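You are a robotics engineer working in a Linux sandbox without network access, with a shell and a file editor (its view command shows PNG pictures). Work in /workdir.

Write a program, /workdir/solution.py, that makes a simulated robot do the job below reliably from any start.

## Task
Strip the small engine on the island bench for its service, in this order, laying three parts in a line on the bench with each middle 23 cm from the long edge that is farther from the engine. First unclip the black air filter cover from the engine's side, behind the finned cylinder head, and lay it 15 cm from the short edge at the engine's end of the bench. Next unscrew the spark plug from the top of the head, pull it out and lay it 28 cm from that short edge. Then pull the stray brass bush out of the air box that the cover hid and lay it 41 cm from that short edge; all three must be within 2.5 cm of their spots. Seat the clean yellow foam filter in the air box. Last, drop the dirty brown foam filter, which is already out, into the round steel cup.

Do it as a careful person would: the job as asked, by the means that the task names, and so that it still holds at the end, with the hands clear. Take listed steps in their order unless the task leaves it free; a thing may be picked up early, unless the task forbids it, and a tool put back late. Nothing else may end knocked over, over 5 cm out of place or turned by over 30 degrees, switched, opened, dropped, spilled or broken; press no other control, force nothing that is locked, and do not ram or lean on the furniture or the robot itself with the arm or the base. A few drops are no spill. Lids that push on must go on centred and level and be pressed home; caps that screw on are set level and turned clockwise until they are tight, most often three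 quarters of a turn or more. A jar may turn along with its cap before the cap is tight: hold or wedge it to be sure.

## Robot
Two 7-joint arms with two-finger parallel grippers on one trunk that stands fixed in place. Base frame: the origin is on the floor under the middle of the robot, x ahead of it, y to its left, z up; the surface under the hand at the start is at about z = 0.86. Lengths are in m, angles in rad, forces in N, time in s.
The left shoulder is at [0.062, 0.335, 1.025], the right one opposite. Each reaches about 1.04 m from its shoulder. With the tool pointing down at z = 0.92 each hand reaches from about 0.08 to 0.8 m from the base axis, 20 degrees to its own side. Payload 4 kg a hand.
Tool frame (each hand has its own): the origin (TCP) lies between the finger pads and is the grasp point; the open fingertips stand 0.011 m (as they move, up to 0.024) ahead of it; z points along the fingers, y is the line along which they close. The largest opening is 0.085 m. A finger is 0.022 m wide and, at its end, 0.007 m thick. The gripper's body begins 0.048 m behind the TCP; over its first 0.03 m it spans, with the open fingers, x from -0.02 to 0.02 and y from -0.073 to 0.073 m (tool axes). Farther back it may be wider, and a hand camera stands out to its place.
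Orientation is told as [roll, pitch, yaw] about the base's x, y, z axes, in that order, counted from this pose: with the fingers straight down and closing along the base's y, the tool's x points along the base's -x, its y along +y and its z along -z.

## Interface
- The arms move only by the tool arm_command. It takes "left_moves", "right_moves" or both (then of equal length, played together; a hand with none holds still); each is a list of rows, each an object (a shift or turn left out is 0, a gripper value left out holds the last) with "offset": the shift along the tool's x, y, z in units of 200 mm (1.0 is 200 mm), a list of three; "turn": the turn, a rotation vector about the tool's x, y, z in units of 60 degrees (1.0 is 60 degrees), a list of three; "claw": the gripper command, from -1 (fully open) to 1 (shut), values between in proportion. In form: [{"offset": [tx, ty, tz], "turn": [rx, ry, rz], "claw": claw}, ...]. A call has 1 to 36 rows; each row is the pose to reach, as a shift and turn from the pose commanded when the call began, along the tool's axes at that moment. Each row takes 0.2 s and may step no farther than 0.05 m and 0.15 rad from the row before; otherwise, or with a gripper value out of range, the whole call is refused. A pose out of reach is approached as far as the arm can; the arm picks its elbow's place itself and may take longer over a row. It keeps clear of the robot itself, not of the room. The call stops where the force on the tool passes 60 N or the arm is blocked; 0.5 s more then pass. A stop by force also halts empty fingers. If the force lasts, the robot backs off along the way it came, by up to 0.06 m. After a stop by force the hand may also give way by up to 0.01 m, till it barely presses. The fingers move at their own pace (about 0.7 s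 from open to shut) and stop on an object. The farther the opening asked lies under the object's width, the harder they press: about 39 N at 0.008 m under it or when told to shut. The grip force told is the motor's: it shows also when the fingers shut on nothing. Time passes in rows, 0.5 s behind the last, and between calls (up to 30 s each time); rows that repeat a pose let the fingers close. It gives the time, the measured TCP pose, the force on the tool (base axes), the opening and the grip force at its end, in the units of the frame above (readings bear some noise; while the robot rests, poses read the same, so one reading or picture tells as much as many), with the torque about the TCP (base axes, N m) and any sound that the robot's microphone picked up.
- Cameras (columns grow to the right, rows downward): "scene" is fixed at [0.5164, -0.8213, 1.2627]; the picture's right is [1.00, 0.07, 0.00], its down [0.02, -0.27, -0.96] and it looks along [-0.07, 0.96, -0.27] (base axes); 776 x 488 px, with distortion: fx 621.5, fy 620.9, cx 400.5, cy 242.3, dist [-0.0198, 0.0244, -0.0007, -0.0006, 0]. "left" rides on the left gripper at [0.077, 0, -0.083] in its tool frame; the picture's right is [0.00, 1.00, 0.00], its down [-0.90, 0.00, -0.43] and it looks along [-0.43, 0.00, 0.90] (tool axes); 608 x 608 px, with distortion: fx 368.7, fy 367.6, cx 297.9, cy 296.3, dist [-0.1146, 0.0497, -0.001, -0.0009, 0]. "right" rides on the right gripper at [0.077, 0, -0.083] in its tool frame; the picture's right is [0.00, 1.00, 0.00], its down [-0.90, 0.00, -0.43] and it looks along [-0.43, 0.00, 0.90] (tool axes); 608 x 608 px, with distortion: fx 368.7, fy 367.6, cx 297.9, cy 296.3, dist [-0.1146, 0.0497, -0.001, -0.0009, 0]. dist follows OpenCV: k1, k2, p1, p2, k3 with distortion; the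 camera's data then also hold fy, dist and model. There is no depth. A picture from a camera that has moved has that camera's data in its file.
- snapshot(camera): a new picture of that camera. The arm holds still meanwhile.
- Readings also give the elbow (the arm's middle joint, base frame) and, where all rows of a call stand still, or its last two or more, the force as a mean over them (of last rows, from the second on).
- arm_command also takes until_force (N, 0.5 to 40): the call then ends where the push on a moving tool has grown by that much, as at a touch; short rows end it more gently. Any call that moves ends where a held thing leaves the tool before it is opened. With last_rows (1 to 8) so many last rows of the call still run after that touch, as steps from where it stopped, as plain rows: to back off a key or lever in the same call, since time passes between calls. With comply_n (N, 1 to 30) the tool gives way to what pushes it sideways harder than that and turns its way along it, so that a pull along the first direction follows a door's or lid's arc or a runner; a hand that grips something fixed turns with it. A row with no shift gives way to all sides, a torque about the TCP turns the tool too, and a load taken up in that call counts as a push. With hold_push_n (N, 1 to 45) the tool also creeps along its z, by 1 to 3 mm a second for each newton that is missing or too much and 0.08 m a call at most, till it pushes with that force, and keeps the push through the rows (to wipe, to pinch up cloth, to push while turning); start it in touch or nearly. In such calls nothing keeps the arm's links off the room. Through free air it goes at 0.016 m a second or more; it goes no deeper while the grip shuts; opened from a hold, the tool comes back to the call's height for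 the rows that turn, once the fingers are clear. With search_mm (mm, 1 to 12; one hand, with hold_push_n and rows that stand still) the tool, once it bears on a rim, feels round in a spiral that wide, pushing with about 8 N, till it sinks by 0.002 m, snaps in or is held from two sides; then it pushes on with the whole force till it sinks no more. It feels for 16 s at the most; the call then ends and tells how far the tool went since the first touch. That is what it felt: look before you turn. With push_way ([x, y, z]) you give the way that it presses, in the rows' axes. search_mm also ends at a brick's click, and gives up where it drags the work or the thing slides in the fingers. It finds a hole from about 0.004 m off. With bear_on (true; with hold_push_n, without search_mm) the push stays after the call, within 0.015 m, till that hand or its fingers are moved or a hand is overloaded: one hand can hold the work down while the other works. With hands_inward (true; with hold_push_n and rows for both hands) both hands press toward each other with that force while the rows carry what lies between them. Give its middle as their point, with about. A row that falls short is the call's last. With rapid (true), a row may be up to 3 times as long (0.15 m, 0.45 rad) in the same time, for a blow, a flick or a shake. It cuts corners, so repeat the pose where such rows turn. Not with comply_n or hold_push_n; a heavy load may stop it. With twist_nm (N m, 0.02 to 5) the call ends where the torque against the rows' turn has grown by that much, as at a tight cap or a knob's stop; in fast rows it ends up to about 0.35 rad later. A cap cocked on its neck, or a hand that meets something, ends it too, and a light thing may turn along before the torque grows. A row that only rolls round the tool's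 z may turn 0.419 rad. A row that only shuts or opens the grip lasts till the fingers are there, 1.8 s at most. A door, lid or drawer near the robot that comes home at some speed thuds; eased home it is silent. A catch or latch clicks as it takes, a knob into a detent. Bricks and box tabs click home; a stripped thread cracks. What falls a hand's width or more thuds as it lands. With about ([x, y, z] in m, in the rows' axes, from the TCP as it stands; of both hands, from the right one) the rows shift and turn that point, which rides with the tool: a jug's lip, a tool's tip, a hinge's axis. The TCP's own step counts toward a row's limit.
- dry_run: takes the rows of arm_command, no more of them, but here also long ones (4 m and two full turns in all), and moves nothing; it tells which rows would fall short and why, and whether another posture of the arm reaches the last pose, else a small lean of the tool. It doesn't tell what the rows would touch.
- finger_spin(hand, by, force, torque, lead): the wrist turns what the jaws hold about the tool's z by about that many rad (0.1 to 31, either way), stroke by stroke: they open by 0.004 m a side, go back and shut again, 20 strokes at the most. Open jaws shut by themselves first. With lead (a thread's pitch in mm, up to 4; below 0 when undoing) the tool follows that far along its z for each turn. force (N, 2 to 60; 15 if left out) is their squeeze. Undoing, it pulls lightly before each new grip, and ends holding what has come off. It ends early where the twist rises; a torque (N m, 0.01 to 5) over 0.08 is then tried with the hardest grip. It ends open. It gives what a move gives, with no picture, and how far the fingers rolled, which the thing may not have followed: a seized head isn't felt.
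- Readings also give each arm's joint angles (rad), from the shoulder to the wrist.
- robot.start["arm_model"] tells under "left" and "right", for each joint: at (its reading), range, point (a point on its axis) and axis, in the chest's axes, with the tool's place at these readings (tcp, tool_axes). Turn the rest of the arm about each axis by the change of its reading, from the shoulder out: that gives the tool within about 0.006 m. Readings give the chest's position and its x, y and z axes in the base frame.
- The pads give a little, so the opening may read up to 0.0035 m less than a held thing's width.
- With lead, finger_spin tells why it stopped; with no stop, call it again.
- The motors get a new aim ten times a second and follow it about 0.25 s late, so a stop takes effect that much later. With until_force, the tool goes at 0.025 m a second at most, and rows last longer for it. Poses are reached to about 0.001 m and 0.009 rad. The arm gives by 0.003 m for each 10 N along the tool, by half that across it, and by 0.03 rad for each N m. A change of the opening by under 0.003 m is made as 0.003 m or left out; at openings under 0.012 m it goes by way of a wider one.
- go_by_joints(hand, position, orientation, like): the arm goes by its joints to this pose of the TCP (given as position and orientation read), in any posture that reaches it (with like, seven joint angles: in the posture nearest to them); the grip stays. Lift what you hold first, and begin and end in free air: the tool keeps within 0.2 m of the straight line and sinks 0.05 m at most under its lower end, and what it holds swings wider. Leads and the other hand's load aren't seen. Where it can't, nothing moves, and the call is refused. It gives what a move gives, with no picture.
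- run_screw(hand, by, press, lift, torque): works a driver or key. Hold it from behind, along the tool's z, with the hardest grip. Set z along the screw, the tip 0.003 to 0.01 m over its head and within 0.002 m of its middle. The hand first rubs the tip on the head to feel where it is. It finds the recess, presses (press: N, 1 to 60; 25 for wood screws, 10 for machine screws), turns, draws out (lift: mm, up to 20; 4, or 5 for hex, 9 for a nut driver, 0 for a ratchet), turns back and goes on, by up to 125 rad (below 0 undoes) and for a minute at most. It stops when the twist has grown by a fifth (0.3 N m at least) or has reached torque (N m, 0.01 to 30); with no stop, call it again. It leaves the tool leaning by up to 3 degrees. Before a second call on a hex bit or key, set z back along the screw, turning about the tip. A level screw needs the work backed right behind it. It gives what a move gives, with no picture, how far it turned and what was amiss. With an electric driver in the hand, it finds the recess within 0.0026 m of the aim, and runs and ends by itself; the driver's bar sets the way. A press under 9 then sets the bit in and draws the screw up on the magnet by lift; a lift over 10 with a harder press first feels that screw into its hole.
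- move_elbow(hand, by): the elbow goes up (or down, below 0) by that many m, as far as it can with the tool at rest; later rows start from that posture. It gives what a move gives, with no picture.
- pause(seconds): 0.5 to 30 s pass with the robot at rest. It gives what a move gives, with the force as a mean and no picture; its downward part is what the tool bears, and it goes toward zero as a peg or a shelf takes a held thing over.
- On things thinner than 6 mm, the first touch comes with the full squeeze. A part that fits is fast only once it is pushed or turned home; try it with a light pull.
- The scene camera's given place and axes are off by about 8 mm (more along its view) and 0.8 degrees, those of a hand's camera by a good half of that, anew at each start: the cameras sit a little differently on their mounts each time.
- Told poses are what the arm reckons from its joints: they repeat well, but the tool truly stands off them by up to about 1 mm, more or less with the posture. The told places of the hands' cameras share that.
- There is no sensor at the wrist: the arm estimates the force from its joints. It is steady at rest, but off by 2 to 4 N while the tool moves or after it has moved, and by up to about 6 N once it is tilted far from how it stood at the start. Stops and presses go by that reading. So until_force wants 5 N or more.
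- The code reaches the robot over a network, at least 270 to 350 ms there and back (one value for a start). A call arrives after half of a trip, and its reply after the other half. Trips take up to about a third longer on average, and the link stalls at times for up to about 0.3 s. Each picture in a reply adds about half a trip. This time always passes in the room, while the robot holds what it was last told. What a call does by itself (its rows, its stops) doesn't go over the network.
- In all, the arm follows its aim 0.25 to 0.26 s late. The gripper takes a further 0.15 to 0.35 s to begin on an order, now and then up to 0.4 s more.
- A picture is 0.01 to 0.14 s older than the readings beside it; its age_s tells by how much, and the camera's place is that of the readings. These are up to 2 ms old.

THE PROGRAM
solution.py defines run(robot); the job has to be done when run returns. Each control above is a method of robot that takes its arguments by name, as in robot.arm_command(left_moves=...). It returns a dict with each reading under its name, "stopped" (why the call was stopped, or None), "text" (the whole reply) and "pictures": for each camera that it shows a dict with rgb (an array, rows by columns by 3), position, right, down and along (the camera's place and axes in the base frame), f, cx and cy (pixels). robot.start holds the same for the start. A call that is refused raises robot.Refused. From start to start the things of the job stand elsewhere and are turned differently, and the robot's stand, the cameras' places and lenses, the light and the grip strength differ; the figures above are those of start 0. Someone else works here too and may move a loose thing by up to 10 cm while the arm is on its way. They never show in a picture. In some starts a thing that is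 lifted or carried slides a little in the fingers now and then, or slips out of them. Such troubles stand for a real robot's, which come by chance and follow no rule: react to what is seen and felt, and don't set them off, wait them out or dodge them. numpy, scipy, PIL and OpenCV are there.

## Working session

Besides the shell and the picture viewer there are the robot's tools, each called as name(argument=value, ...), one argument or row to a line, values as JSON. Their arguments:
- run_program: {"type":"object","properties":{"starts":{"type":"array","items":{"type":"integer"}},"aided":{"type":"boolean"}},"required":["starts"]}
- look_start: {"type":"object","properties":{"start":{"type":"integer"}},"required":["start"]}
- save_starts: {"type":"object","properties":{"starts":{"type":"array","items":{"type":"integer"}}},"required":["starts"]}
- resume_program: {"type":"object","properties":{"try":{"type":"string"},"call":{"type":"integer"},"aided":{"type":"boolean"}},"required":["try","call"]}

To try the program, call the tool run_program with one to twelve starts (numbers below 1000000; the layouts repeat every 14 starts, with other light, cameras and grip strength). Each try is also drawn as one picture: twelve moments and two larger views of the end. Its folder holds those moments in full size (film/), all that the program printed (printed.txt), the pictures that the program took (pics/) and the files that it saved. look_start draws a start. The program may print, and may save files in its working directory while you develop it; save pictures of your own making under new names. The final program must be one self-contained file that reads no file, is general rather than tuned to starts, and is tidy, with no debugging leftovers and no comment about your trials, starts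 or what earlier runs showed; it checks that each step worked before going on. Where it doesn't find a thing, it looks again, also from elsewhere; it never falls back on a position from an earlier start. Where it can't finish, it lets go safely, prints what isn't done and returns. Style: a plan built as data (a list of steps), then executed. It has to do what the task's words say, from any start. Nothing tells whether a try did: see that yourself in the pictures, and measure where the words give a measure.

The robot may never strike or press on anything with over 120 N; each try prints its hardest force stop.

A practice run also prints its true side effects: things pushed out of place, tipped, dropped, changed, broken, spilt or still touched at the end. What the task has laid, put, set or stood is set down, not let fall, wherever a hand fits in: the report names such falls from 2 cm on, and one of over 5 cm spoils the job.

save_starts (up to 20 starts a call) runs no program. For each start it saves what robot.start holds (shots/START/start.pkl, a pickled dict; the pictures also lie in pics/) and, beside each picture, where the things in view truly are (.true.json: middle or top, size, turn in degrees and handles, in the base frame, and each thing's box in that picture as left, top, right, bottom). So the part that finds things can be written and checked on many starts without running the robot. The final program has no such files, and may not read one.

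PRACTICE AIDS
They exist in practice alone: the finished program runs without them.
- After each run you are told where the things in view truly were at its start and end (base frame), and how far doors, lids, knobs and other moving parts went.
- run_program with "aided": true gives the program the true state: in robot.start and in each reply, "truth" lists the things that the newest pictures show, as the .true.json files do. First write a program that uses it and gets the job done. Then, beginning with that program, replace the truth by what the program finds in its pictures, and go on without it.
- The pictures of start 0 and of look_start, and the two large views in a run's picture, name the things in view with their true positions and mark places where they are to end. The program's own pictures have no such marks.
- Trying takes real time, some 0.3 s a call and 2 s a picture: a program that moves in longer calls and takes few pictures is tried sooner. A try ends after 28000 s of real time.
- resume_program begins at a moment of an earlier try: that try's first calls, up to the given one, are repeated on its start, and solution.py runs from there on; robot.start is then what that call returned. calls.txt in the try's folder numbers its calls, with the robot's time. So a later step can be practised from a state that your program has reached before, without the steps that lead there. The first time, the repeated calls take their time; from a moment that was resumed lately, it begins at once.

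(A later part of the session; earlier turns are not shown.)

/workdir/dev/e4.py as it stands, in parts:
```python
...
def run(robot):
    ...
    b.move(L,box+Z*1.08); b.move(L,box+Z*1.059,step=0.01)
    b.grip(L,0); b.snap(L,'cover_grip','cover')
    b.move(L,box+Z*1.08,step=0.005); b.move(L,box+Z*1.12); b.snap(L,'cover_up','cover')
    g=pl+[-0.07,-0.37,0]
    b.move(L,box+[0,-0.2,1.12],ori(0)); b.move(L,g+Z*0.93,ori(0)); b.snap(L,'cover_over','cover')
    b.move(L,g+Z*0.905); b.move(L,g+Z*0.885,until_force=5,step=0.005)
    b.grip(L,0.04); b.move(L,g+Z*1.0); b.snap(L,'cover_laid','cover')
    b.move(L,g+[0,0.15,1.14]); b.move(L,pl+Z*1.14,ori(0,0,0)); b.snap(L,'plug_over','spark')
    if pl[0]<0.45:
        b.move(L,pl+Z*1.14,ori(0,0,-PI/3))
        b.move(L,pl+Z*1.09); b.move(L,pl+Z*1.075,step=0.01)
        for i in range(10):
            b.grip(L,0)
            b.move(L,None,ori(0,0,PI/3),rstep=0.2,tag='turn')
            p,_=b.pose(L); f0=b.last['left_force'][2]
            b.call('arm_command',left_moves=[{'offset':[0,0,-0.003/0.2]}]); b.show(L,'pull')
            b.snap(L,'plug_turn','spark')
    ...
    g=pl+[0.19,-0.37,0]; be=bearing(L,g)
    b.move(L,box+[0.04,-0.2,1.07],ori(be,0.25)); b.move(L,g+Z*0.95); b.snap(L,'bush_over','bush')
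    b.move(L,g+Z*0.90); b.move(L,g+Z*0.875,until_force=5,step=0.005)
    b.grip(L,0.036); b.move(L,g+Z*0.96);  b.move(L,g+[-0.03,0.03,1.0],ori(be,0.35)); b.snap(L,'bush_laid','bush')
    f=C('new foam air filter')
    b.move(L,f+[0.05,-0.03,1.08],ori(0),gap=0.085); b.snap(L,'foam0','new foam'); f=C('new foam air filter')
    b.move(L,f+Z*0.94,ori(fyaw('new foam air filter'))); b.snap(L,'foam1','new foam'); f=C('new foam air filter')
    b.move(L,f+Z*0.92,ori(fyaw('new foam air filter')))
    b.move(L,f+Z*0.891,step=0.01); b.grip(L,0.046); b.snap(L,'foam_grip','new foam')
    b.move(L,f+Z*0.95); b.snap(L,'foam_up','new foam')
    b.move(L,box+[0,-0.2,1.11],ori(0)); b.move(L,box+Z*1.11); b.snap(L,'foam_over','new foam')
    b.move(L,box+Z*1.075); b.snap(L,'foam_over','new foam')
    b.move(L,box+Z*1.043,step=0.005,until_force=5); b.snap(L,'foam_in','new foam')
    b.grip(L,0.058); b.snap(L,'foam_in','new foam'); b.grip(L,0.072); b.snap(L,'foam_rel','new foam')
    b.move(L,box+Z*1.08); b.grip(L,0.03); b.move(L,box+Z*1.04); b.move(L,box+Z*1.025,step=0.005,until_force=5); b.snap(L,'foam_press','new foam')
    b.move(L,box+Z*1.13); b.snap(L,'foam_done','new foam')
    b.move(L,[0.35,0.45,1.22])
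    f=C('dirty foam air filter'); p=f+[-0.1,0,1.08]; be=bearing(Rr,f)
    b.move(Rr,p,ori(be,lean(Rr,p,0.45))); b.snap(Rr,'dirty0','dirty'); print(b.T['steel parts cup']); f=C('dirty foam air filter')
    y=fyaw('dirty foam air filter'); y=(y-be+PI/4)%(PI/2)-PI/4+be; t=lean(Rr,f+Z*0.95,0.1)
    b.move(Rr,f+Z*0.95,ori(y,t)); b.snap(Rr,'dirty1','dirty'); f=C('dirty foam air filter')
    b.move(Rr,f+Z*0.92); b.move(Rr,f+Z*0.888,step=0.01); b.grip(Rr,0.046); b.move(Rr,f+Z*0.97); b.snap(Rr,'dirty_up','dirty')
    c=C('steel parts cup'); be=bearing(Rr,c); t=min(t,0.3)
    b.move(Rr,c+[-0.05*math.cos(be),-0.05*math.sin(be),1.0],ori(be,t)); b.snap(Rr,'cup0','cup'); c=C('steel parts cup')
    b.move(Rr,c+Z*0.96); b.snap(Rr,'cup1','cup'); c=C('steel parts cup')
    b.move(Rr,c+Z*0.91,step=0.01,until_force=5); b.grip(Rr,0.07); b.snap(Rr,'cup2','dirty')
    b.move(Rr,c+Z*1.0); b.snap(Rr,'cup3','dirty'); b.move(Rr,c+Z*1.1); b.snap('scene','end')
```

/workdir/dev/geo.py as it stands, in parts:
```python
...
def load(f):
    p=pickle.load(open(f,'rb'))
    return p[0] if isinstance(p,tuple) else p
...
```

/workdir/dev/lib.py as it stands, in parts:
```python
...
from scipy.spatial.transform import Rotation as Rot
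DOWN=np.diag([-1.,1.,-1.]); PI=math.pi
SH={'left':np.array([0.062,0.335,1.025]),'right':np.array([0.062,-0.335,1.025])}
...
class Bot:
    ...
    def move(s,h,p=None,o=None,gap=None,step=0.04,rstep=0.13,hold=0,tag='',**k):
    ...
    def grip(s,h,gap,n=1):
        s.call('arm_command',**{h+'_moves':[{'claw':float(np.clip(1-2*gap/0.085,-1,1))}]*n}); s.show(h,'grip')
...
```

```bash
cd /workdir; for s in 1 2 3 4; do echo == $s; grep -E "spin|pull|plug_|foam|heard|stopped|reach" runs/005_start$s/printed.txt | sed -E "s/q \[[^]]*\] el \[[^]]*\]//; s/'name': //" | cut -c1-260; done
```

```text
== 1
 t 50.2 p [0.5794, 0.4055, 1.0797] o [-0.009, -0.005, 3.142] F [1.2, 1.1, -1.3] T [-0.17, 0.08, -0.14] gap 0.012 35.8  ['heard: pop']
 t 59.7 p [0.3996, -0.0001, 0.8991] o [0.004, -0.005, -3.14] F [0.2, 1.9, -0.2] T [-0.23, 0.17, 0.09] gap 0.012 35.6  ["stopped in row 4 (left hand): the force on the tool changed by as much as was asked; the commanded pose now lies on the row's line, as far a
14_plug_over {'sooty spark plug', 'centre': [0.47, 0.37, 1.067], 'yaw': 0.0, 'tilt': 0, 'foot_top_z': [1.035, 1.1]}
spin t 148.9 p [0.4702, 0.3706, 1.0824] o [-0.007, -0.005, -0.187] F [1.0, 1.3, -0.6] T [-0.16, 0.15, -0.24] gap 0.0208 35.5  ['fingers rolled: -15.533', 'strokes: 6', 'stopped: it has come off its thread and is still held']
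15_plug_turn {'sooty spark plug', 'centre': [0.47, 0.37, 1.074], 'yaw': 169.0, 'tilt': 0, 'foot_top_z': [1.041, 1.106]}
16_plug_up {'sooty spark plug', 'centre': [0.47, 0.369, 1.111], 'yaw': 169.0, 'tilt': 0, 'foot_top_z': [1.078, 1.143]}
17_plug_over {'sooty spark plug', 'centre': [0.538, -0.004, 0.946], 'yaw': -37.0, 'tilt': 65, 'foot_top_z': [0.921, 0.97]}
 t 168.6 p [0.5306, -0.0006, 0.8832] o [-0.007, 1.133, 2.514] F [0.4, 0.0, 0.3] T [0.06, 0.29, 0.04] gap 0.0208 36.2  ["stopped in row 5 (left hand): the force on the tool changed by as much as was asked; the commanded pose now lies on the row's line, as far a
18_plug_laid {'sooty spark plug', 'centre': [0.534, 0.002, 0.87], 'yaw': 54.0, 'tilt': 90, 'foot_top_z': [0.855, 0.886]}
 t 197.3 p [0.6603, -0.0003, 0.8877] o [0.005, 0.252, 2.635] F [0.6, -1.4, -0.1] T [0.12, 0.23, 0.05] gap 0.0256 35.9  ["stopped in row 6 (left hand): the force on the tool changed by as much as was asked; the commanded pose now lies on the row's line, as far 
23_foam0 {'new foam air filter', 'centre': [0.37, 0.15, 0.872], 'corners': [[0.339, 0.12, 0.873], [0.401, 0.12, 0.873], [0.401, 0.18, 0.873], [0.339, 0.18, 0.873]], 'top_z': 0.884}
24_foam1 {'new foam air filter', 'centre': [0.37, 0.15, 0.872], 'corners': [[0.339, 0.12, 0.873], [0.401, 0.12, 0.873], [0.401, 0.18, 0.873], [0.339, 0.18, 0.873]], 'top_z': 0.884}
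25_foam_grip {'new foam air filter', 'centre': [0.37, 0.15, 0.872], 'corners': [[0.34, 0.12, 0.874], [0.401, 0.12, 0.874], [0.4, 0.18, 0.874], [0.34, 0.18, 0.874]], 'top_z': 0.884}
26_foam_up {'new foam air filter', 'centre': [0.37, 0.15, 0.923], 'corners': [[0.34, 0.119, 0.915], [0.399, 0.119, 0.915], [0.399, 0.181, 0.916], [0.34, 0.181, 0.916]], 'top_z': 0.937}
27_foam_over {'new foam air filter', 'centre': [0.58, 0.405, 1.085], 'corners': [[0.55, 0.374, 1.077], [0.61, 0.374, 1.077], [0.609, 0.435, 1.077], [0.55, 0.435, 1.077]], 'top_z': 1.098}
28_foam_over {'new foam air filter', 'centre': [0.581, 0.404, 1.049], 'corners': [[0.551, 0.374, 1.041], [0.611, 0.374, 1.041], [0.61, 0.435, 1.041], [0.551, 0.435, 1.041]], 'top_z': 1.063}
29_foam_in {'new foam air filter', 'centre': [0.581, 0.405, 1.017], 'corners': [[0.552, 0.375, 1.009], [0.611, 0.375, 1.009], [0.611, 0.436, 1.009], [0.552, 0.436, 1.009]], 'top_z': 1.031}
30_foam_in {'new foam air filter', 'centre': [0.581, 0.405, 1.022], 'corners': [[0.55, 0.376, 1.023], [0.612, 0.376, 1.024], [0.612, 0.435, 1.024], [0.55, 0.435, 1.024]], 'top_z': 1.034}
31_foam_rel {'new foam air filter', 'centre': [0.582, 0.406, 1.001], 'corners': [[0.55, 0.377, 1.002], [0.613, 0.376, 1.002], [0.614, 0.435, 1.002], [0.551, 0.436, 1.002]], 'top_z': 1.013}
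 t 232.3 p [0.5803, 0.4054, 1.0336] o [-0.002, 0.0, 3.138] F [-1.1, 0.0, 1.5] T [0.04, -0.19, -0.05] gap 0.03 0.2  ["stopped in row 4 (left hand): the force on the tool changed by as much as was asked; the commanded pose now lies on the row's line, as far alon
32_foam_press {'new foam air filter', 'centre': [0.582, 0.406, 1.001], 'corners': [[0.551, 0.376, 1.002], [0.614, 0.376, 1.002], [0.614, 0.435, 1.002], [0.551, 0.436, 1.002]], 'top_z': 1.013}
33_foam_done {'new foam air filter', 'centre': [0.582, 0.406, 1.001], 'corners': [[0.551, 0.376, 1.002], [0.613, 0.376, 1.002], [0.614, 0.435, 1.002], [0.551, 0.436, 1.002]], 'top_z': 1.013}
34_dirty0 {'dirty foam air filter', 'centre': [0.77, -0.1, 0.872], 'corners': [[0.739, -0.13, 0.873], [0.801, -0.13, 0.873], [0.801, -0.07, 0.873], [0.739, -0.07, 0.873]], 'top_z': 0.884}
35_dirty1 {'dirty foam air filter', 'centre': [0.77, -0.1, 0.872], 'corners': [[0.739, -0.13, 0.873], [0.801, -0.13, 0.873], [0.801, -0.07, 0.873], [0.739, -0.07, 0.873]], 'top_z': 0.884}
36_dirty_up {'dirty foam air filter', 'centre': [0.771, -0.1, 0.95], 'corners': [[0.741, -0.131, 0.942], [0.8, -0.13, 0.942], [0.801, -0.071, 0.942], [0.741, -0.07, 0.942]], 'top_z': 0.964}
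39_cup2 {'dirty foam air filter', 'centre': [0.658, -0.181, 0.899], 'corners': [[0.637, -0.218, 0.906], [0.696, -0.201, 0.899], [0.679, -0.145, 0.892], [0.621, -0.161, 0.891]], 'top_z': 0.913}
40_cup3 {'dirty foam air filter', 'centre': [0.659, -0.183, 0.991], 'corners': [[0.637, -0.219, 0.997], [0.697, -0.202, 0.99], [0.68, -0.146, 0.984], [0.621, -0.162, 0.983]], 'top_z': 1.005}
== 2
 t 46.2 p [0.6311, 0.3553, 1.0795] o [-0.002, 0.002, -3.138] F [1.7, -0.1, 0.0] T [-0.01, 0.38, -0.18] gap 0.0119 32.2  ['heard: pop']
 t 55.5 p [0.4502, -0.0509, 0.9] o [0.0, 0.004, -3.14] F [1.6, -0.8, 1.2] T [0.3, 0.24, -0.12] gap 0.0119 32.1  ["stopped in row 4 (left hand): the force on the tool changed by as much as was asked; the commanded pose now lies on the row's line, as far along a
14_plug_over {'sooty spark plug', 'centre': [0.52, 0.32, 1.067], 'yaw': 0.0, 'tilt': 0, 'foot_top_z': [1.035, 1.1]}
spin t 141.8 p [0.5202, 0.3199, 1.0827] o [-0.007, 0.002, -0.347] F [1.0, -0.6, -1.1] T [0.06, 0.37, -0.1] gap 0.0209 32.4  ['fingers rolled: -15.359', 'strokes: 6', 'stopped: it has come off its thread and is still held']
15_plug_turn {'sooty spark plug', 'centre': [0.52, 0.32, 1.074], 'yaw': 160.0, 'tilt': 1, 'foot_top_z': [1.041, 1.107]}
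16_plug_up {'sooty spark plug', 'centre': [0.52, 0.32, 1.111], 'yaw': 160.0, 'tilt': 1, 'foot_top_z': [1.078, 1.144]}
17_plug_over {'sooty spark plug', 'centre': [0.587, -0.056, 0.946], 'yaw': -37.0, 'tilt': 65, 'foot_top_z': [0.921, 0.97]}
 t 160.9 p [0.5804, -0.0516, 0.8836] o [-0.004, 1.14, 2.497] F [0.8, 0.6, 1.7] T [0.19, 0.42, -0.37] gap 0.0209 32.3  ["stopped in row 4 (left hand): the force on the tool changed by as much as was asked; the commanded pose now lies on the row's line, as far a
18_plug_laid {'sooty spark plug', 'centre': [0.585, -0.047, 0.87], 'yaw': 53.0, 'tilt': 90, 'foot_top_z': [0.855, 0.886]}
 t 186.8 p [0.7104, -0.0498, 0.887] o [0.0, 0.248, 2.604] F [1.0, 0.0, 0.8] T [-0.04, 0.06, -0.03] gap 0.0255 31.8  ["stopped in row 5 (left hand): the force on the tool changed by as much as was asked; the commanded pose now lies on the row's line, as far alo
23_foam0 {'new foam air filter', 'centre': [0.42, 0.1, 0.872], 'corners': [[0.389, 0.07, 0.873], [0.451, 0.07, 0.873], [0.451, 0.13, 0.873], [0.389, 0.13, 0.873]], 'top_z': 0.884}
24_foam1 {'new foam air filter', 'centre': [0.42, 0.1, 0.872], 'corners': [[0.389, 0.07, 0.873], [0.451, 0.07, 0.873], [0.451, 0.13, 0.873], [0.389, 0.13, 0.873]], 'top_z': 0.884}
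25_foam_grip {'new foam air filter', 'centre': [0.42, 0.1, 0.872], 'corners': [[0.39, 0.071, 0.874], [0.45, 0.071, 0.874], [0.45, 0.13, 0.874], [0.39, 0.13, 0.874]], 'top_z': 0.884}
26_foam_up {'new foam air filter', 'centre': [0.42, 0.1, 0.923], 'corners': [[0.39, 0.07, 0.915], [0.45, 0.07, 0.915], [0.45, 0.131, 0.915], [0.39, 0.131, 0.915]], 'top_z': 0.937}
27_foam_over {'new foam air filter', 'centre': [0.631, 0.355, 1.084], 'corners': [[0.601, 0.324, 1.076], [0.66, 0.324, 1.076], [0.66, 0.386, 1.076], [0.601, 0.386, 1.076]], 'top_z': 1.098}
28_foam_over {'new foam air filter', 'centre': [0.63, 0.355, 1.048], 'corners': [[0.6, 0.325, 1.041], [0.66, 0.325, 1.041], [0.659, 0.386, 1.041], [0.6, 0.386, 1.041]], 'top_z': 1.062}
29_foam_in {'new foam air filter', 'centre': [0.63, 0.356, 1.016], 'corners': [[0.601, 0.325, 1.008], [0.66, 0.325, 1.008], [0.66, 0.386, 1.009], [0.601, 0.386, 1.009]], 'top_z': 1.03}
30_foam_in {'new foam air filter', 'centre': [0.63, 0.356, 1.021], 'corners': [[0.599, 0.326, 1.023], [0.662, 0.326, 1.023], [0.662, 0.385, 1.023], [0.599, 0.385, 1.023]], 'top_z': 1.034}
31_foam_rel {'new foam air filter', 'centre': [0.629, 0.356, 1.001], 'corners': [[0.598, 0.326, 1.002], [0.661, 0.327, 1.002], [0.661, 0.386, 1.002], [0.598, 0.385, 1.002]], 'top_z': 1.013}
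 t 220.8 p [0.6301, 0.355, 1.0339] o [-0.002, 0.005, -3.142] F [0.1, -0.5, 3.9] T [0.14, 0.32, -0.32] gap 0.0299 0.2  ["stopped in row 3 (left hand): the force on the tool changed by as much as was asked; the commanded pose now lies on the row's line, as far a
32_foam_press {'new foam air filter', 'centre': [0.63, 0.356, 1.001], 'corners': [[0.598, 0.326, 1.002], [0.661, 0.327, 1.002], [0.661, 0.386, 1.002], [0.598, 0.385, 1.003]], 'top_z': 1.013}
33_foam_done {'new foam air filter', 'centre': [0.629, 0.356, 1.001], 'corners': [[0.598, 0.326, 1.002], [0.661, 0.327, 1.002], [0.661, 0.386, 1.002], [0.598, 0.385, 1.002]], 'top_z': 1.013}
34_dirty0 {'dirty foam air filter', 'centre': [0.82, -0.15, 0.872], 'corners': [[0.789, -0.18, 0.873], [0.851, -0.18, 0.873], [0.851, -0.12, 0.873], [0.789, -0.12, 0.873]], 'top_z': 0.884}
35_dirty1 {'dirty foam air filter', 'centre': [0.82, -0.15, 0.872], 'corners': [[0.789, -0.18, 0.873], [0.851, -0.18, 0.873], [0.851, -0.12, 0.873], [0.789, -0.12, 0.873]], 'top_z': 0.884}
36_dirty_up {'dirty foam air filter', 'centre': [0.822, -0.15, 0.95], 'corners': [[0.792, -0.181, 0.942], [0.852, -0.181, 0.942], [0.852, -0.12, 0.941], [0.793, -0.12, 0.941]], 'top_z': 0.963}
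39_cup2 {'dirty foam air filter', 'centre': [0.44, -0.178, 0.899], 'corners': [[0.424, -0.218, 0.901], [0.481, -0.192, 0.905], [0.456, -0.139, 0.901], [0.399, -0.164, 0.894]], 'top_z': 0.915}
40_cup3 {'dirty foam air filter', 'centre': [0.44, -0.179, 0.989], 'corners': [[0.424, -0.219, 0.99], [0.481, -0.193, 0.994], [0.456, -0.14, 0.992], [0.399, -0.165, 0.985]], 'top_z': 1.006}
== 3
 t 49.0 p [0.5302, 0.3058, 1.0804] o [0.0, -0.002, 3.138] F [0.3, -0.9, -0.8] T [-0.03, 0.0, -0.05] gap 0.012 36.5  ['heard: pop']
 t 58.6 p [0.3499, -0.0999, 0.8988] o [0.004, 0.005, -3.14] F [1.7, -0.4, 1.1] T [-0.06, 0.23, 0.07] gap 0.012 36.6  ["stopped in row 3 (left hand): the force on the tool changed by as much as was asked; the commanded pose now lies on the row's line, as far al
14_plug_over {'sooty spark plug', 'centre': [0.42, 0.27, 1.067], 'yaw': 0.0, 'tilt': 0, 'foot_top_z': [1.035, 1.1]}
pull t 79.4 p [0.4205, 0.2703, 1.0755] o [0.0, -0.004, -2.096] F [1.0, 2.7, -4.1] T [-0.04, 0.12, 0.0] gap 0.0204 37.4  []
15_plug_turn {'sooty spark plug', 'centre': [0.42, 0.27, 1.068], 'yaw': 120.0, 'tilt': 0, 'foot_top_z': [1.035, 1.1]}
pull t 91.8 p [0.4197, 0.2697, 1.0752] o [0.0, -0.002, -2.089] F [2.2, -1.9, -4.8] T [-0.1, 0.03, 0.07] gap 0.0204 36.7  []
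16_plug_turn {'sooty spark plug', 'centre': [0.42, 0.27, 1.068], 'yaw': -120.0, 'tilt': 0, 'foot_top_z': [1.035, 1.1]}
pull t 104.3 p [0.4199, 0.2698, 1.0752] o [-0.002, 0.0, -2.094] F [3.0, -1.3, -6.5] T [0.07, 0.29, 0.03] gap 0.0204 37.0  []
17_plug_turn {'sooty spark plug', 'centre': [0.42, 0.27, 1.068], 'yaw': 0.0, 'tilt': 0, 'foot_top_z': [1.036, 1.101]}
pull t 116.7 p [0.42, 0.2701, 1.0752] o [0.002, 0.0, -2.096] F [1.6, 1.3, -4.4] T [-0.17, -0.04, -0.05] gap 0.0204 36.7  []
18_plug_turn {'sooty spark plug', 'centre': [0.42, 0.27, 1.069], 'yaw': 120.0, 'tilt': 0, 'foot_top_z': [1.036, 1.101]}
pull t 129.3 p [0.42, 0.2702, 1.0773] o [0.002, 0.002, -2.098] F [-0.2, -1.3, 0.7] T [0.12, -0.02, 0.03] gap 0.0204 36.4  []
19_plug_turn {'sooty spark plug', 'centre': [0.42, 0.27, 1.072], 'yaw': -120.0, 'tilt': 0, 'foot_top_z': [1.039, 1.104]}
20_plug_up {'sooty spark plug', 'centre': [0.42, 0.27, 1.114], 'yaw': -120.0, 'tilt': 0, 'foot_top_z': [1.081, 1.146]}
21_plug_over {'sooty spark plug', 'centre': [0.484, -0.103, 0.948], 'yaw': 134.0, 'tilt': 65, 'foot_top_z': [0.923, 0.973]}
 t 145.6 p [0.4807, -0.0993, 0.8824] o [0.003, 1.131, 2.342] F [-0.6, 1.1, 1.2] T [-0.1, -0.39, -0.08] gap 0.0204 36.8  ["stopped in row 4 (left hand): the force on the tool changed by as much as was asked; the commanded pose now lies on the row's line, as far
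22_plug_laid {'sooty spark plug', 'centre': [0.484, -0.094, 0.87], 'yaw': -134.0, 'tilt': 90, 'foot_top_z': [0.855, 0.886]}
 t 174.2 p [0.6097, -0.1002, 0.8883] o [0.0, 0.249, 2.473] F [0.9, -0.4, -0.8] T [-0.06, 0.08, 0.07] gap 0.0256 36.8  ["stopped in row 5 (left hand): the force on the tool changed by as much as was asked; the commanded pose now lies on the row's line, as far a
27_foam0 {'new foam air filter', 'centre': [0.32, 0.05, 0.872], 'corners': [[0.289, 0.02, 0.873], [0.351, 0.02, 0.873], [0.352, 0.079, 0.873], [0.289, 0.079, 0.873]], 'top_z': 0.884}
28_foam1 {'new foam air filter', 'centre': [0.32, 0.05, 0.872], 'corners': [[0.289, 0.02, 0.873], [0.351, 0.02, 0.873], [0.352, 0.079, 0.873], [0.289, 0.079, 0.873]], 'top_z': 0.884}
29_foam_grip {'new foam air filter', 'centre': [0.32, 0.05, 0.872], 'corners': [[0.29, 0.02, 0.874], [0.35, 0.02, 0.874], [0.35, 0.079, 0.874], [0.29, 0.079, 0.874]], 'top_z': 0.884}
30_foam_up {'new foam air filter', 'centre': [0.32, 0.05, 0.922], 'corners': [[0.29, 0.019, 0.914], [0.349, 0.019, 0.914], [0.349, 0.08, 0.914], [0.29, 0.08, 0.914]], 'top_z': 0.936}
31_foam_over {'new foam air filter', 'centre': [0.531, 0.305, 1.084], 'corners': [[0.501, 0.275, 1.076], [0.56, 0.275, 1.076], [0.56, 0.336, 1.077], [0.501, 0.336, 1.077]], 'top_z': 1.098}
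32_foam_over {'new foam air filter', 'centre': [0.53, 0.305, 1.049], 'corners': [[0.5, 0.274, 1.04], [0.56, 0.274, 1.041], [0.56, 0.335, 1.041], [0.501, 0.336, 1.041]], 'top_z': 1.063}
33_foam_in {'new foam air filter', 'centre': [0.53, 0.306, 1.016], 'corners': [[0.501, 0.275, 1.008], [0.56, 0.275, 1.009], [0.56, 0.336, 1.009], [0.501, 0.337, 1.009]], 'top_z': 1.03}
34_foam_in {'new foam air filter', 'centre': [0.53, 0.306, 1.022], 'corners': [[0.499, 0.276, 1.023], [0.561, 0.276, 1.023], [0.562, 0.335, 1.024], [0.499, 0.335, 1.024]], 'top_z': 1.034}
35_foam_rel {'new foam air filter', 'centre': [0.531, 0.306, 1.001], 'corners': [[0.5, 0.277, 1.002], [0.563, 0.277, 1.002], [0.563, 0.336, 1.002], [0.5, 0.336, 1.002]], 'top_z': 1.013}
 t 209.4 p [0.5303, 0.3049, 1.0344] o [-0.007, 0.004, 3.14] F [0.9, -0.5, 2.6] T [0.05, 0.23, -0.02] gap 0.0304 0.2  ["stopped in row 4 (left hand): the force on the tool changed by as much as was asked; the commanded pose now lies on the row's line, as far al
36_foam_press {'new foam air filter', 'centre': [0.532, 0.306, 1.001], 'corners': [[0.5, 0.277, 1.002], [0.563, 0.277, 1.002], [0.563, 0.336, 1.002], [0.5, 0.336, 1.002]], 'top_z': 1.013}
37_foam_done {'new foam air filter', 'centre': [0.531, 0.306, 1.001], 'corners': [[0.5, 0.277, 1.002], [0.563, 0.277, 1.002], [0.563, 0.336, 1.002], [0.5, 0.336, 1.002]], 'top_z': 1.013}
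38_dirty0 {'dirty foam air filter', 'centre': [0.72, -0.2, 0.872], 'corners': [[0.688, -0.23, 0.873], [0.751, -0.23, 0.873], [0.751, -0.171, 0.873], [0.688, -0.171, 0.873]], 'top_z': 0.884}
39_dirty1 {'dirty foam air filter', 'centre': [0.72, -0.2, 0.872], 'corners': [[0.688, -0.23, 0.873], [0.751, -0.23, 0.873], [0.751, -0.171, 0.873], [0.688, -0.171, 0.873]], 'top_z': 0.884}
40_dirty_up {'dirty foam air filter', 'centre': [0.721, -0.199, 0.946], 'corners': [[0.692, -0.23, 0.938], [0.75, -0.229, 0.939], [0.75, -0.169, 0.939], [0.692, -0.169, 0.939]], 'top_z': 0.96}
43_cup2 {'dirty foam air filter', 'centre': [0.378, -0.229, 0.876], 'corners': [[0.358, -0.267, 0.877], [0.417, -0.247, 0.878], [0.399, -0.191, 0.878], [0.339, -0.211, 0.877]], 'top_z': 0.889}
44_cup3 {'dirty foam air filter', 'centre': [0.378, -0.229, 0.966], 'corners': [[0.357, -0.267, 0.966], [0.417, -0.247, 0.968], [0.398, -0.191, 0.968], [0.338, -0.211, 0.966]], 'top_z': 0.978}
== 4
 t 45.6 p [0.5299, 0.3549, 1.0796] o [0.004, 0.007, 3.14] F [-0.1, -0.7, -1.2] T [0.29, -0.06, -0.29] gap 0.012 37.0  ['heard: pop']
 t 54.4 p [0.3502, -0.0499, 0.899] o [0.002, -0.002, 3.142] F [0.5, -0.2, 0.6] T [-0.07, -0.06, -0.25] gap 0.012 37.0  ["stopped in row 4 (left hand): the force on the tool changed by as much as was asked; the commanded pose now lies on the row's line, as far 
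14_plug_over {'sooty spark plug', 'centre': [0.42, 0.32, 1.067], 'yaw': 0.0, 'tilt': 0, 'foot_top_z': [1.035, 1.1]}
pull t 72.7 p [0.4201, 0.3198, 1.0762] o [-0.002, 0.0, -2.098] F [-0.2, 0.2, -3.7] T [0.16, -0.14, -0.18] gap 0.0204 36.4  []
15_plug_turn {'sooty spark plug', 'centre': [0.42, 0.32, 1.068], 'yaw': 120.0, 'tilt': 0, 'foot_top_z': [1.035, 1.1]}
pull t 84.8 p [0.4201, 0.3201, 1.0762] o [0.002, 0.0, -2.096] F [0.8, -0.6, -4.8] T [0.2, -0.14, -0.22] gap 0.0207 37.0  []
16_plug_turn {'sooty spark plug', 'centre': [0.42, 0.32, 1.068], 'yaw': -120.0, 'tilt': 0, 'foot_top_z': [1.035, 1.1]}
pull t 96.9 p [0.4203, 0.32, 1.0757] o [0.002, 0.0, -2.091] F [2.3, 2.5, -6.0] T [0.25, -0.02, -0.3] gap 0.0204 36.8  []
17_plug_turn {'sooty spark plug', 'centre': [0.42, 0.32, 1.068], 'yaw': 0.0, 'tilt': 0, 'foot_top_z': [1.036, 1.101]}
pull t 108.7 p [0.4201, 0.32, 1.0755] o [0.0, -0.002, -2.094] F [1.0, -0.3, -5.8] T [0.06, -0.03, -0.24] gap 0.0204 36.8  []
18_plug_turn {'sooty spark plug', 'centre': [0.42, 0.32, 1.069], 'yaw': 120.0, 'tilt': 0, 'foot_top_z': [1.036, 1.101]}
pull t 120.7 p [0.4198, 0.3198, 1.0785] o [0.003, 0.002, -2.1] F [0.1, -0.2, -1.3] T [0.12, 0.06, -0.24] gap 0.0204 37.0  []
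19_plug_turn {'sooty spark plug', 'centre': [0.42, 0.32, 1.072], 'yaw': -120.0, 'tilt': 0, 'foot_top_z': [1.039, 1.104]}
20_plug_up {'sooty spark plug', 'centre': [0.42, 0.32, 1.114], 'yaw': -120.0, 'tilt': 0, 'foot_top_z': [1.081, 1.146]}
21_plug_over {'sooty spark plug', 'centre': [0.485, -0.054, 0.947], 'yaw': 138.0, 'tilt': 65, 'foot_top_z': [0.923, 0.972]}
 t 137.2 p [0.4806, -0.0508, 0.8828] o [0.004, 1.135, 2.396] F [0.4, -2.1, 4.6] T [0.51, 0.24, -0.03] gap 0.0204 36.8  ["stopped in row 5 (left hand): the force on the tool changed by as much as was asked; the commanded pose now lies on the row's line, as far 
22_plug_laid {'sooty spark plug', 'centre': [0.485, -0.046, 0.87], 'yaw': -134.0, 'tilt': 90, 'foot_top_z': [0.855, 0.886]}
 t 164.4 p [0.6101, -0.0499, 0.8881] o [-0.002, 0.251, 2.532] F [-0.3, -0.4, 2.4] T [0.21, -0.17, -0.17] gap 0.0255 36.6  ["stopped in row 5 (left hand): the force on the tool changed by as much as was asked; the commanded pose now lies on the row's line, as f
27_foam0 {'new foam air filter', 'centre': [0.32, 0.1, 0.872], 'corners': [[0.289, 0.07, 0.873], [0.352, 0.07, 0.873], [0.352, 0.129, 0.873], [0.289, 0.129, 0.873]], 'top_z': 0.884}
28_foam1 {'new foam air filter', 'centre': [0.32, 0.1, 0.872], 'corners': [[0.289, 0.07, 0.873], [0.352, 0.07, 0.873], [0.352, 0.129, 0.873], [0.289, 0.129, 0.873]], 'top_z': 0.884}
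29_foam_grip {'new foam air filter', 'centre': [0.32, 0.099, 0.872], 'corners': [[0.29, 0.07, 0.874], [0.35, 0.07, 0.874], [0.35, 0.129, 0.874], [0.29, 0.129, 0.863]], 'top_z': 0.884}
30_foam_up {'new foam air filter', 'centre': [0.321, 0.1, 0.923], 'corners': [[0.291, 0.069, 0.915], [0.35, 0.069, 0.915], [0.35, 0.131, 0.915], [0.291, 0.13, 0.915]], 'top_z': 0.936}
31_foam_over {'new foam air filter', 'centre': [0.529, 0.355, 1.085], 'corners': [[0.5, 0.324, 1.078], [0.559, 0.325, 1.077], [0.558, 0.386, 1.077], [0.5, 0.386, 1.078]], 'top_z': 1.099}
32_foam_over {'new foam air filter', 'centre': [0.53, 0.355, 1.048], 'corners': [[0.501, 0.324, 1.041], [0.56, 0.325, 1.041], [0.559, 0.386, 1.041], [0.501, 0.386, 1.041]], 'top_z': 1.062}
33_foam_in {'new foam air filter', 'centre': [0.531, 0.355, 1.016], 'corners': [[0.502, 0.324, 1.009], [0.56, 0.325, 1.009], [0.56, 0.386, 1.009], [0.501, 0.386, 1.009]], 'top_z': 1.03}
34_foam_in {'new foam air filter', 'centre': [0.531, 0.355, 1.023], 'corners': [[0.5, 0.326, 1.024], [0.562, 0.326, 1.024], [0.562, 0.385, 1.024], [0.499, 0.385, 1.024]], 'top_z': 1.035}
35_foam_rel {'new foam air filter', 'centre': [0.53, 0.355, 1.001], 'corners': [[0.499, 0.326, 1.002], [0.562, 0.326, 1.002], [0.562, 0.385, 1.002], [0.499, 0.385, 1.002]], 'top_z': 1.013}
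 t 198.3 p [0.5298, 0.3558, 1.0344] o [-0.002, -0.002, -3.138] F [0.8, -0.6, 3.0] T [0.05, 0.06, -0.17] gap 0.0305 0.1  ["stopped in row 4 (left hand): the force on the tool changed by as much as was asked; the commanded pose now lies on the row's line, as far
36_foam_press {'new foam air filter', 'centre': [0.53, 0.356, 1.001], 'corners': [[0.499, 0.326, 1.002], [0.562, 0.326, 1.002], [0.562, 0.385, 1.002], [0.499, 0.385, 1.002]], 'top_z': 1.013}
37_foam_done {'new foam air filter', 'centre': [0.53, 0.355, 1.001], 'corners': [[0.498, 0.326, 1.002], [0.561, 0.326, 1.002], [0.561, 0.385, 1.002], [0.498, 0.385, 1.002]], 'top_z': 1.013}
38_dirty0 {'dirty foam air filter', 'centre': [0.72, -0.15, 0.872], 'corners': [[0.688, -0.18, 0.873], [0.751, -0.18, 0.873], [0.751, -0.121, 0.873], [0.688, -0.121, 0.873]], 'top_z': 0.884}
39_dirty1 {'dirty foam air filter', 'centre': [0.72, -0.15, 0.872], 'corners': [[0.688, -0.18, 0.873], [0.751, -0.18, 0.873], [0.751, -0.121, 0.873], [0.688, -0.121, 0.873]], 'top_z': 0.884}
40_dirty_up {'dirty foam air filter', 'centre': [0.72, -0.15, 0.952], 'corners': [[0.691, -0.18, 0.954], [0.75, -0.179, 0.953], [0.75, -0.121, 0.954], [0.691, -0.121, 0.955]], 'top_z': 0.965}
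43_cup2 {'dirty foam air filter', 'centre': [0.437, -0.218, 0.892], 'corners': [[0.416, -0.256, 0.887], [0.475, -0.237, 0.894], [0.458, -0.181, 0.891], [0.399, -0.199, 0.894]], 'top_z': 0.907}
44_cup3 {'dirty foam air filter', 'centre': [0.436, -0.218, 0.983], 'corners': [[0.415, -0.256, 0.978], [0.474, -0.239, 0.975], [0.458, -0.181, 0.981], [0.398, -0.199, 0.985]], 'top_z': 0.999}
```

```bash
cd /workdir; cat > dev/mont.py <<'E'
import sys,cv2,numpy as np,pickle
out=sys.argv[1]; cols=int(sys.argv[2]); sz=int(sys.argv[3]); fs=sys.argv[4:]
rows=(len(fs)+cols-1)//cols
M=np.zeros((rows*sz,cols*sz,3),np.uint8)
for i,f in enumerate(fs):
    if f.endswith('pkl'):
        p=pickle.load(open(f,'rb')); p=p[0] if isinstance(p,tuple) else p; im=np.ascontiguousarray(p['rgb'][...,::-1])
    else: im=cv2.imread(f)
    k=sz/max(im.shape[:2]); im=cv2.resize(im,None,fx=k,fy=k,interpolation=cv2.INTER_AREA)[:sz,:sz]
    cv2.putText(im,f.replace('runs/','').replace('start','s')[-36:],(4,14),0,0.45,(0,255,0),1)
    M[i//cols*sz:i//cols*sz+im.shape[0],i%cols*sz:i%cols*sz+im.shape[1]]=im
cv2.imwrite(out,M)
E
python3 dev/mont.py z.png 7 280 runs/005_start2/*.pkl
```

```text
(no output)
```

View /workdir/z.png

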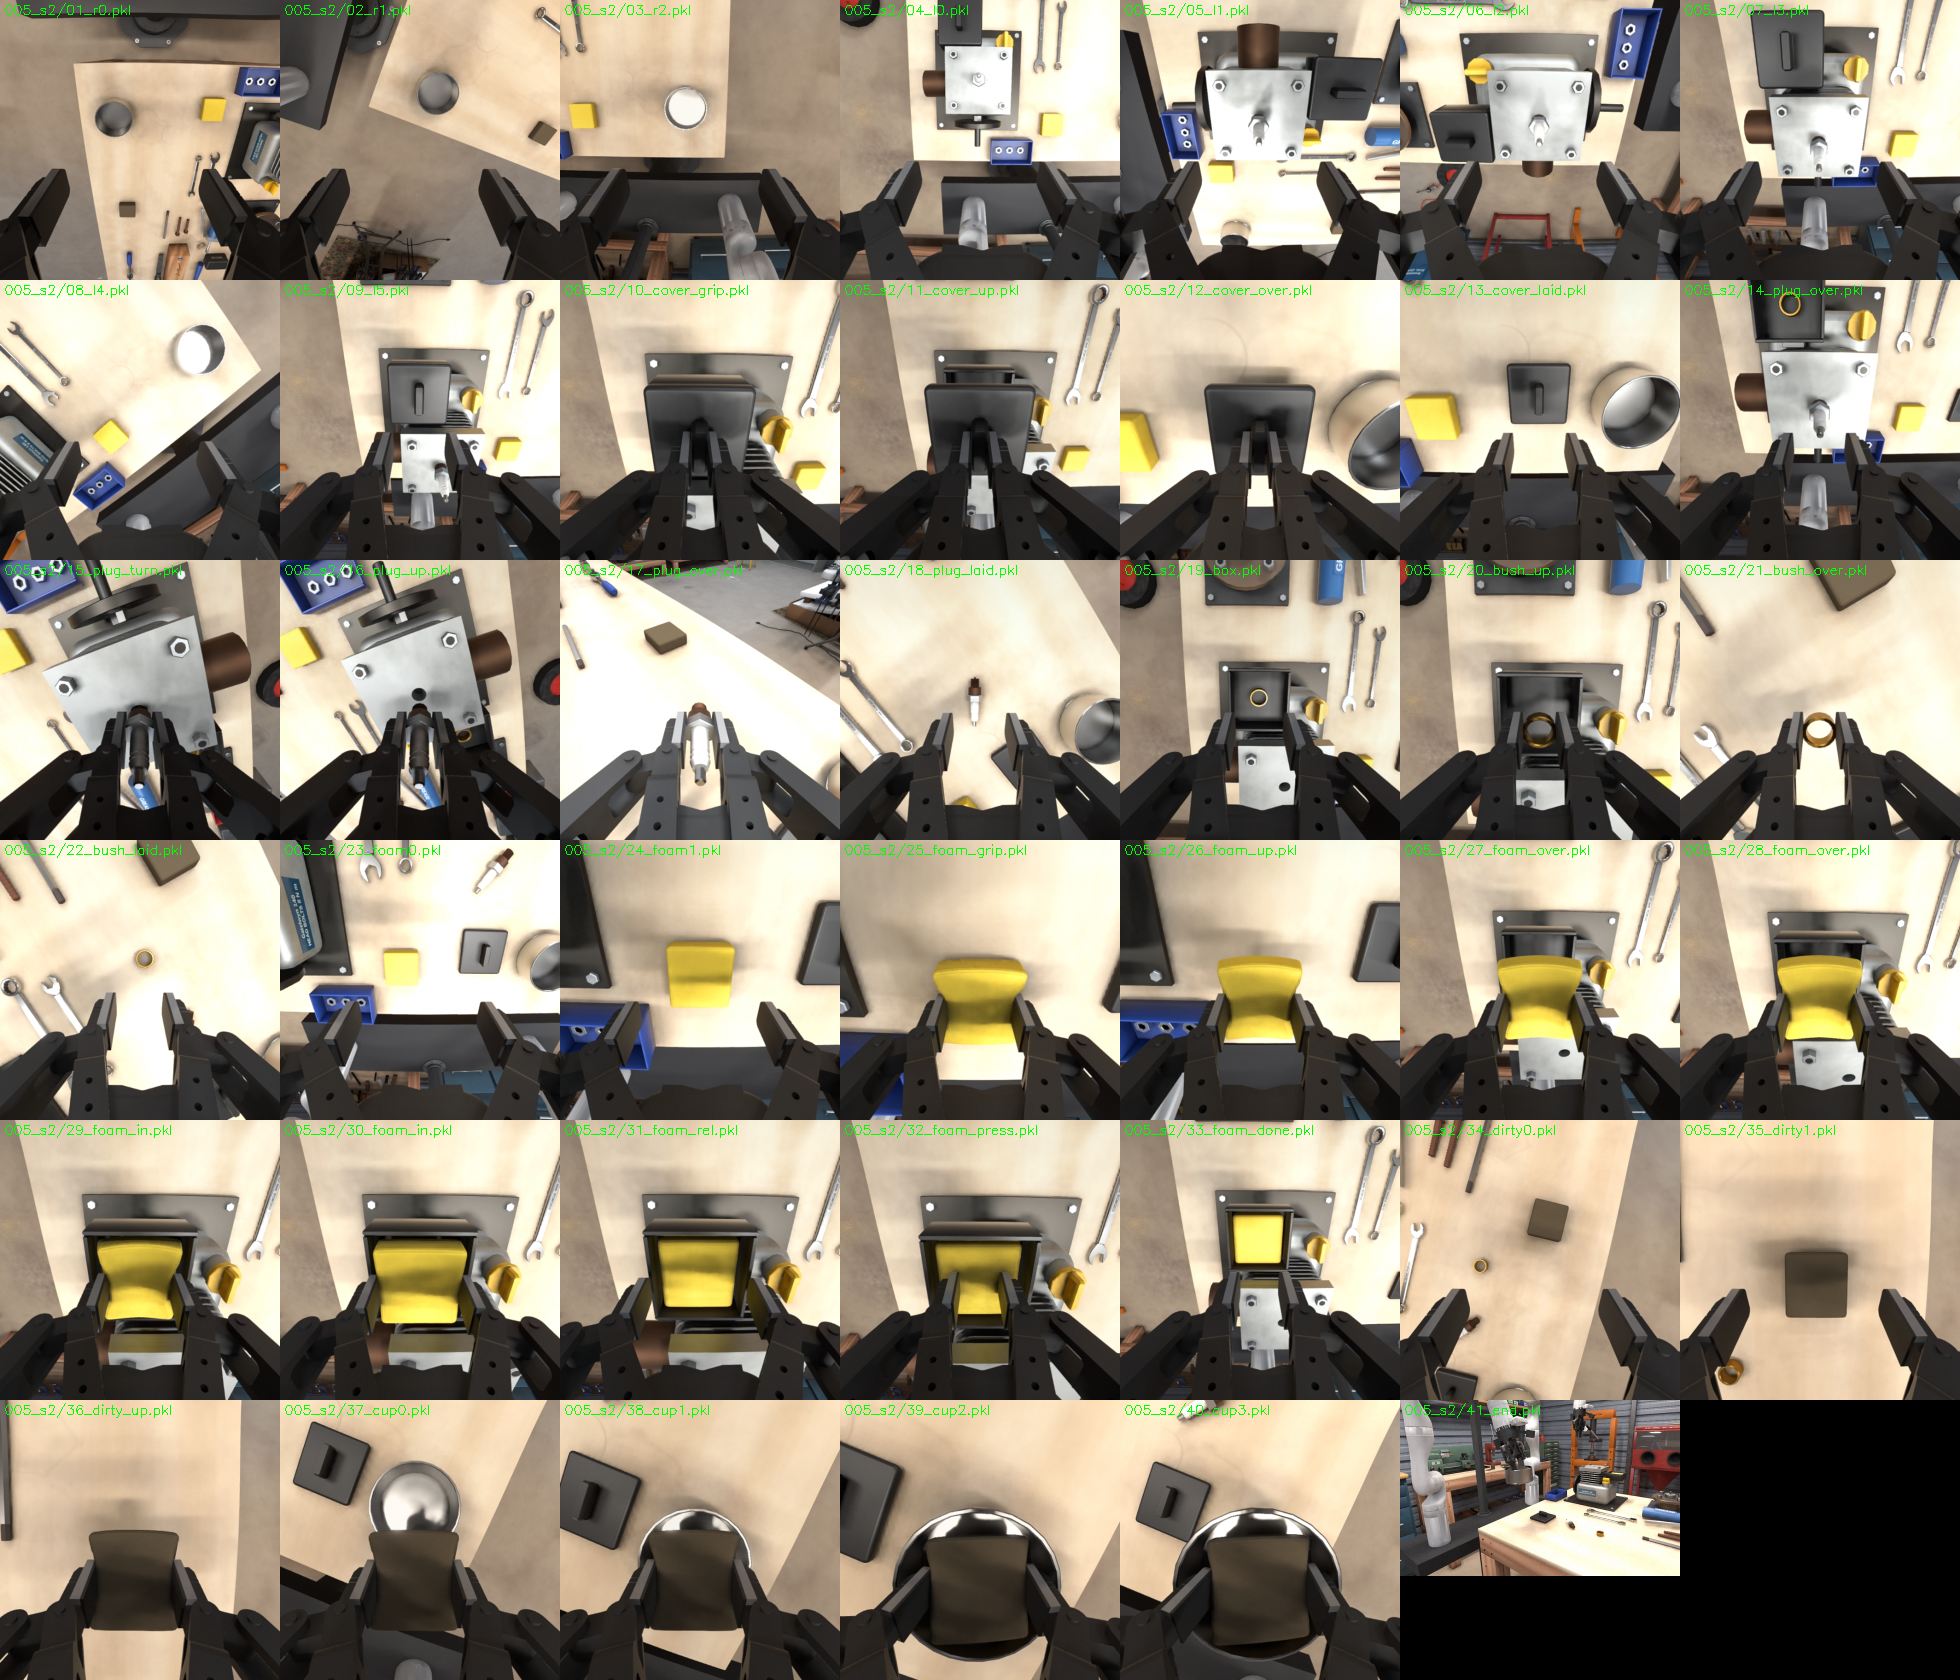

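```bash
cd /workdir; python3 - <<'E'
s=open('dev/lib.py').read()
s=s.replace("DOWN=np.diag","import builtins\ndef print(*a):\n    with open('log.txt','a') as f: builtins.print(*a,file=f)\nDOWN=np.diag")
open('dev/lib.py','w').write(s)
s=open('dev/e4.py').read()
s=s.replace("if pl[0]<0.45:","if True:").replace("b.move(Rr,c+Z*0.91,step=0.01,until_force=5); b.grip(Rr,0.07)","b.move(Rr,c+Z*0.93,step=0.01,until_force=5); b.grip(Rr,0.072)")
s=s.replace("f+Z*0.888","f+Z*0.890")
s=s.replace("b.move(L,f+Z*0.891,step=0.01)","b.move(L,f+Z*0.894,step=0.01)")
open('dev/e4.py','w').write(s)
E
cat dev/lib.py dev/e4.py > solution.py
```

```text
(no output)
```

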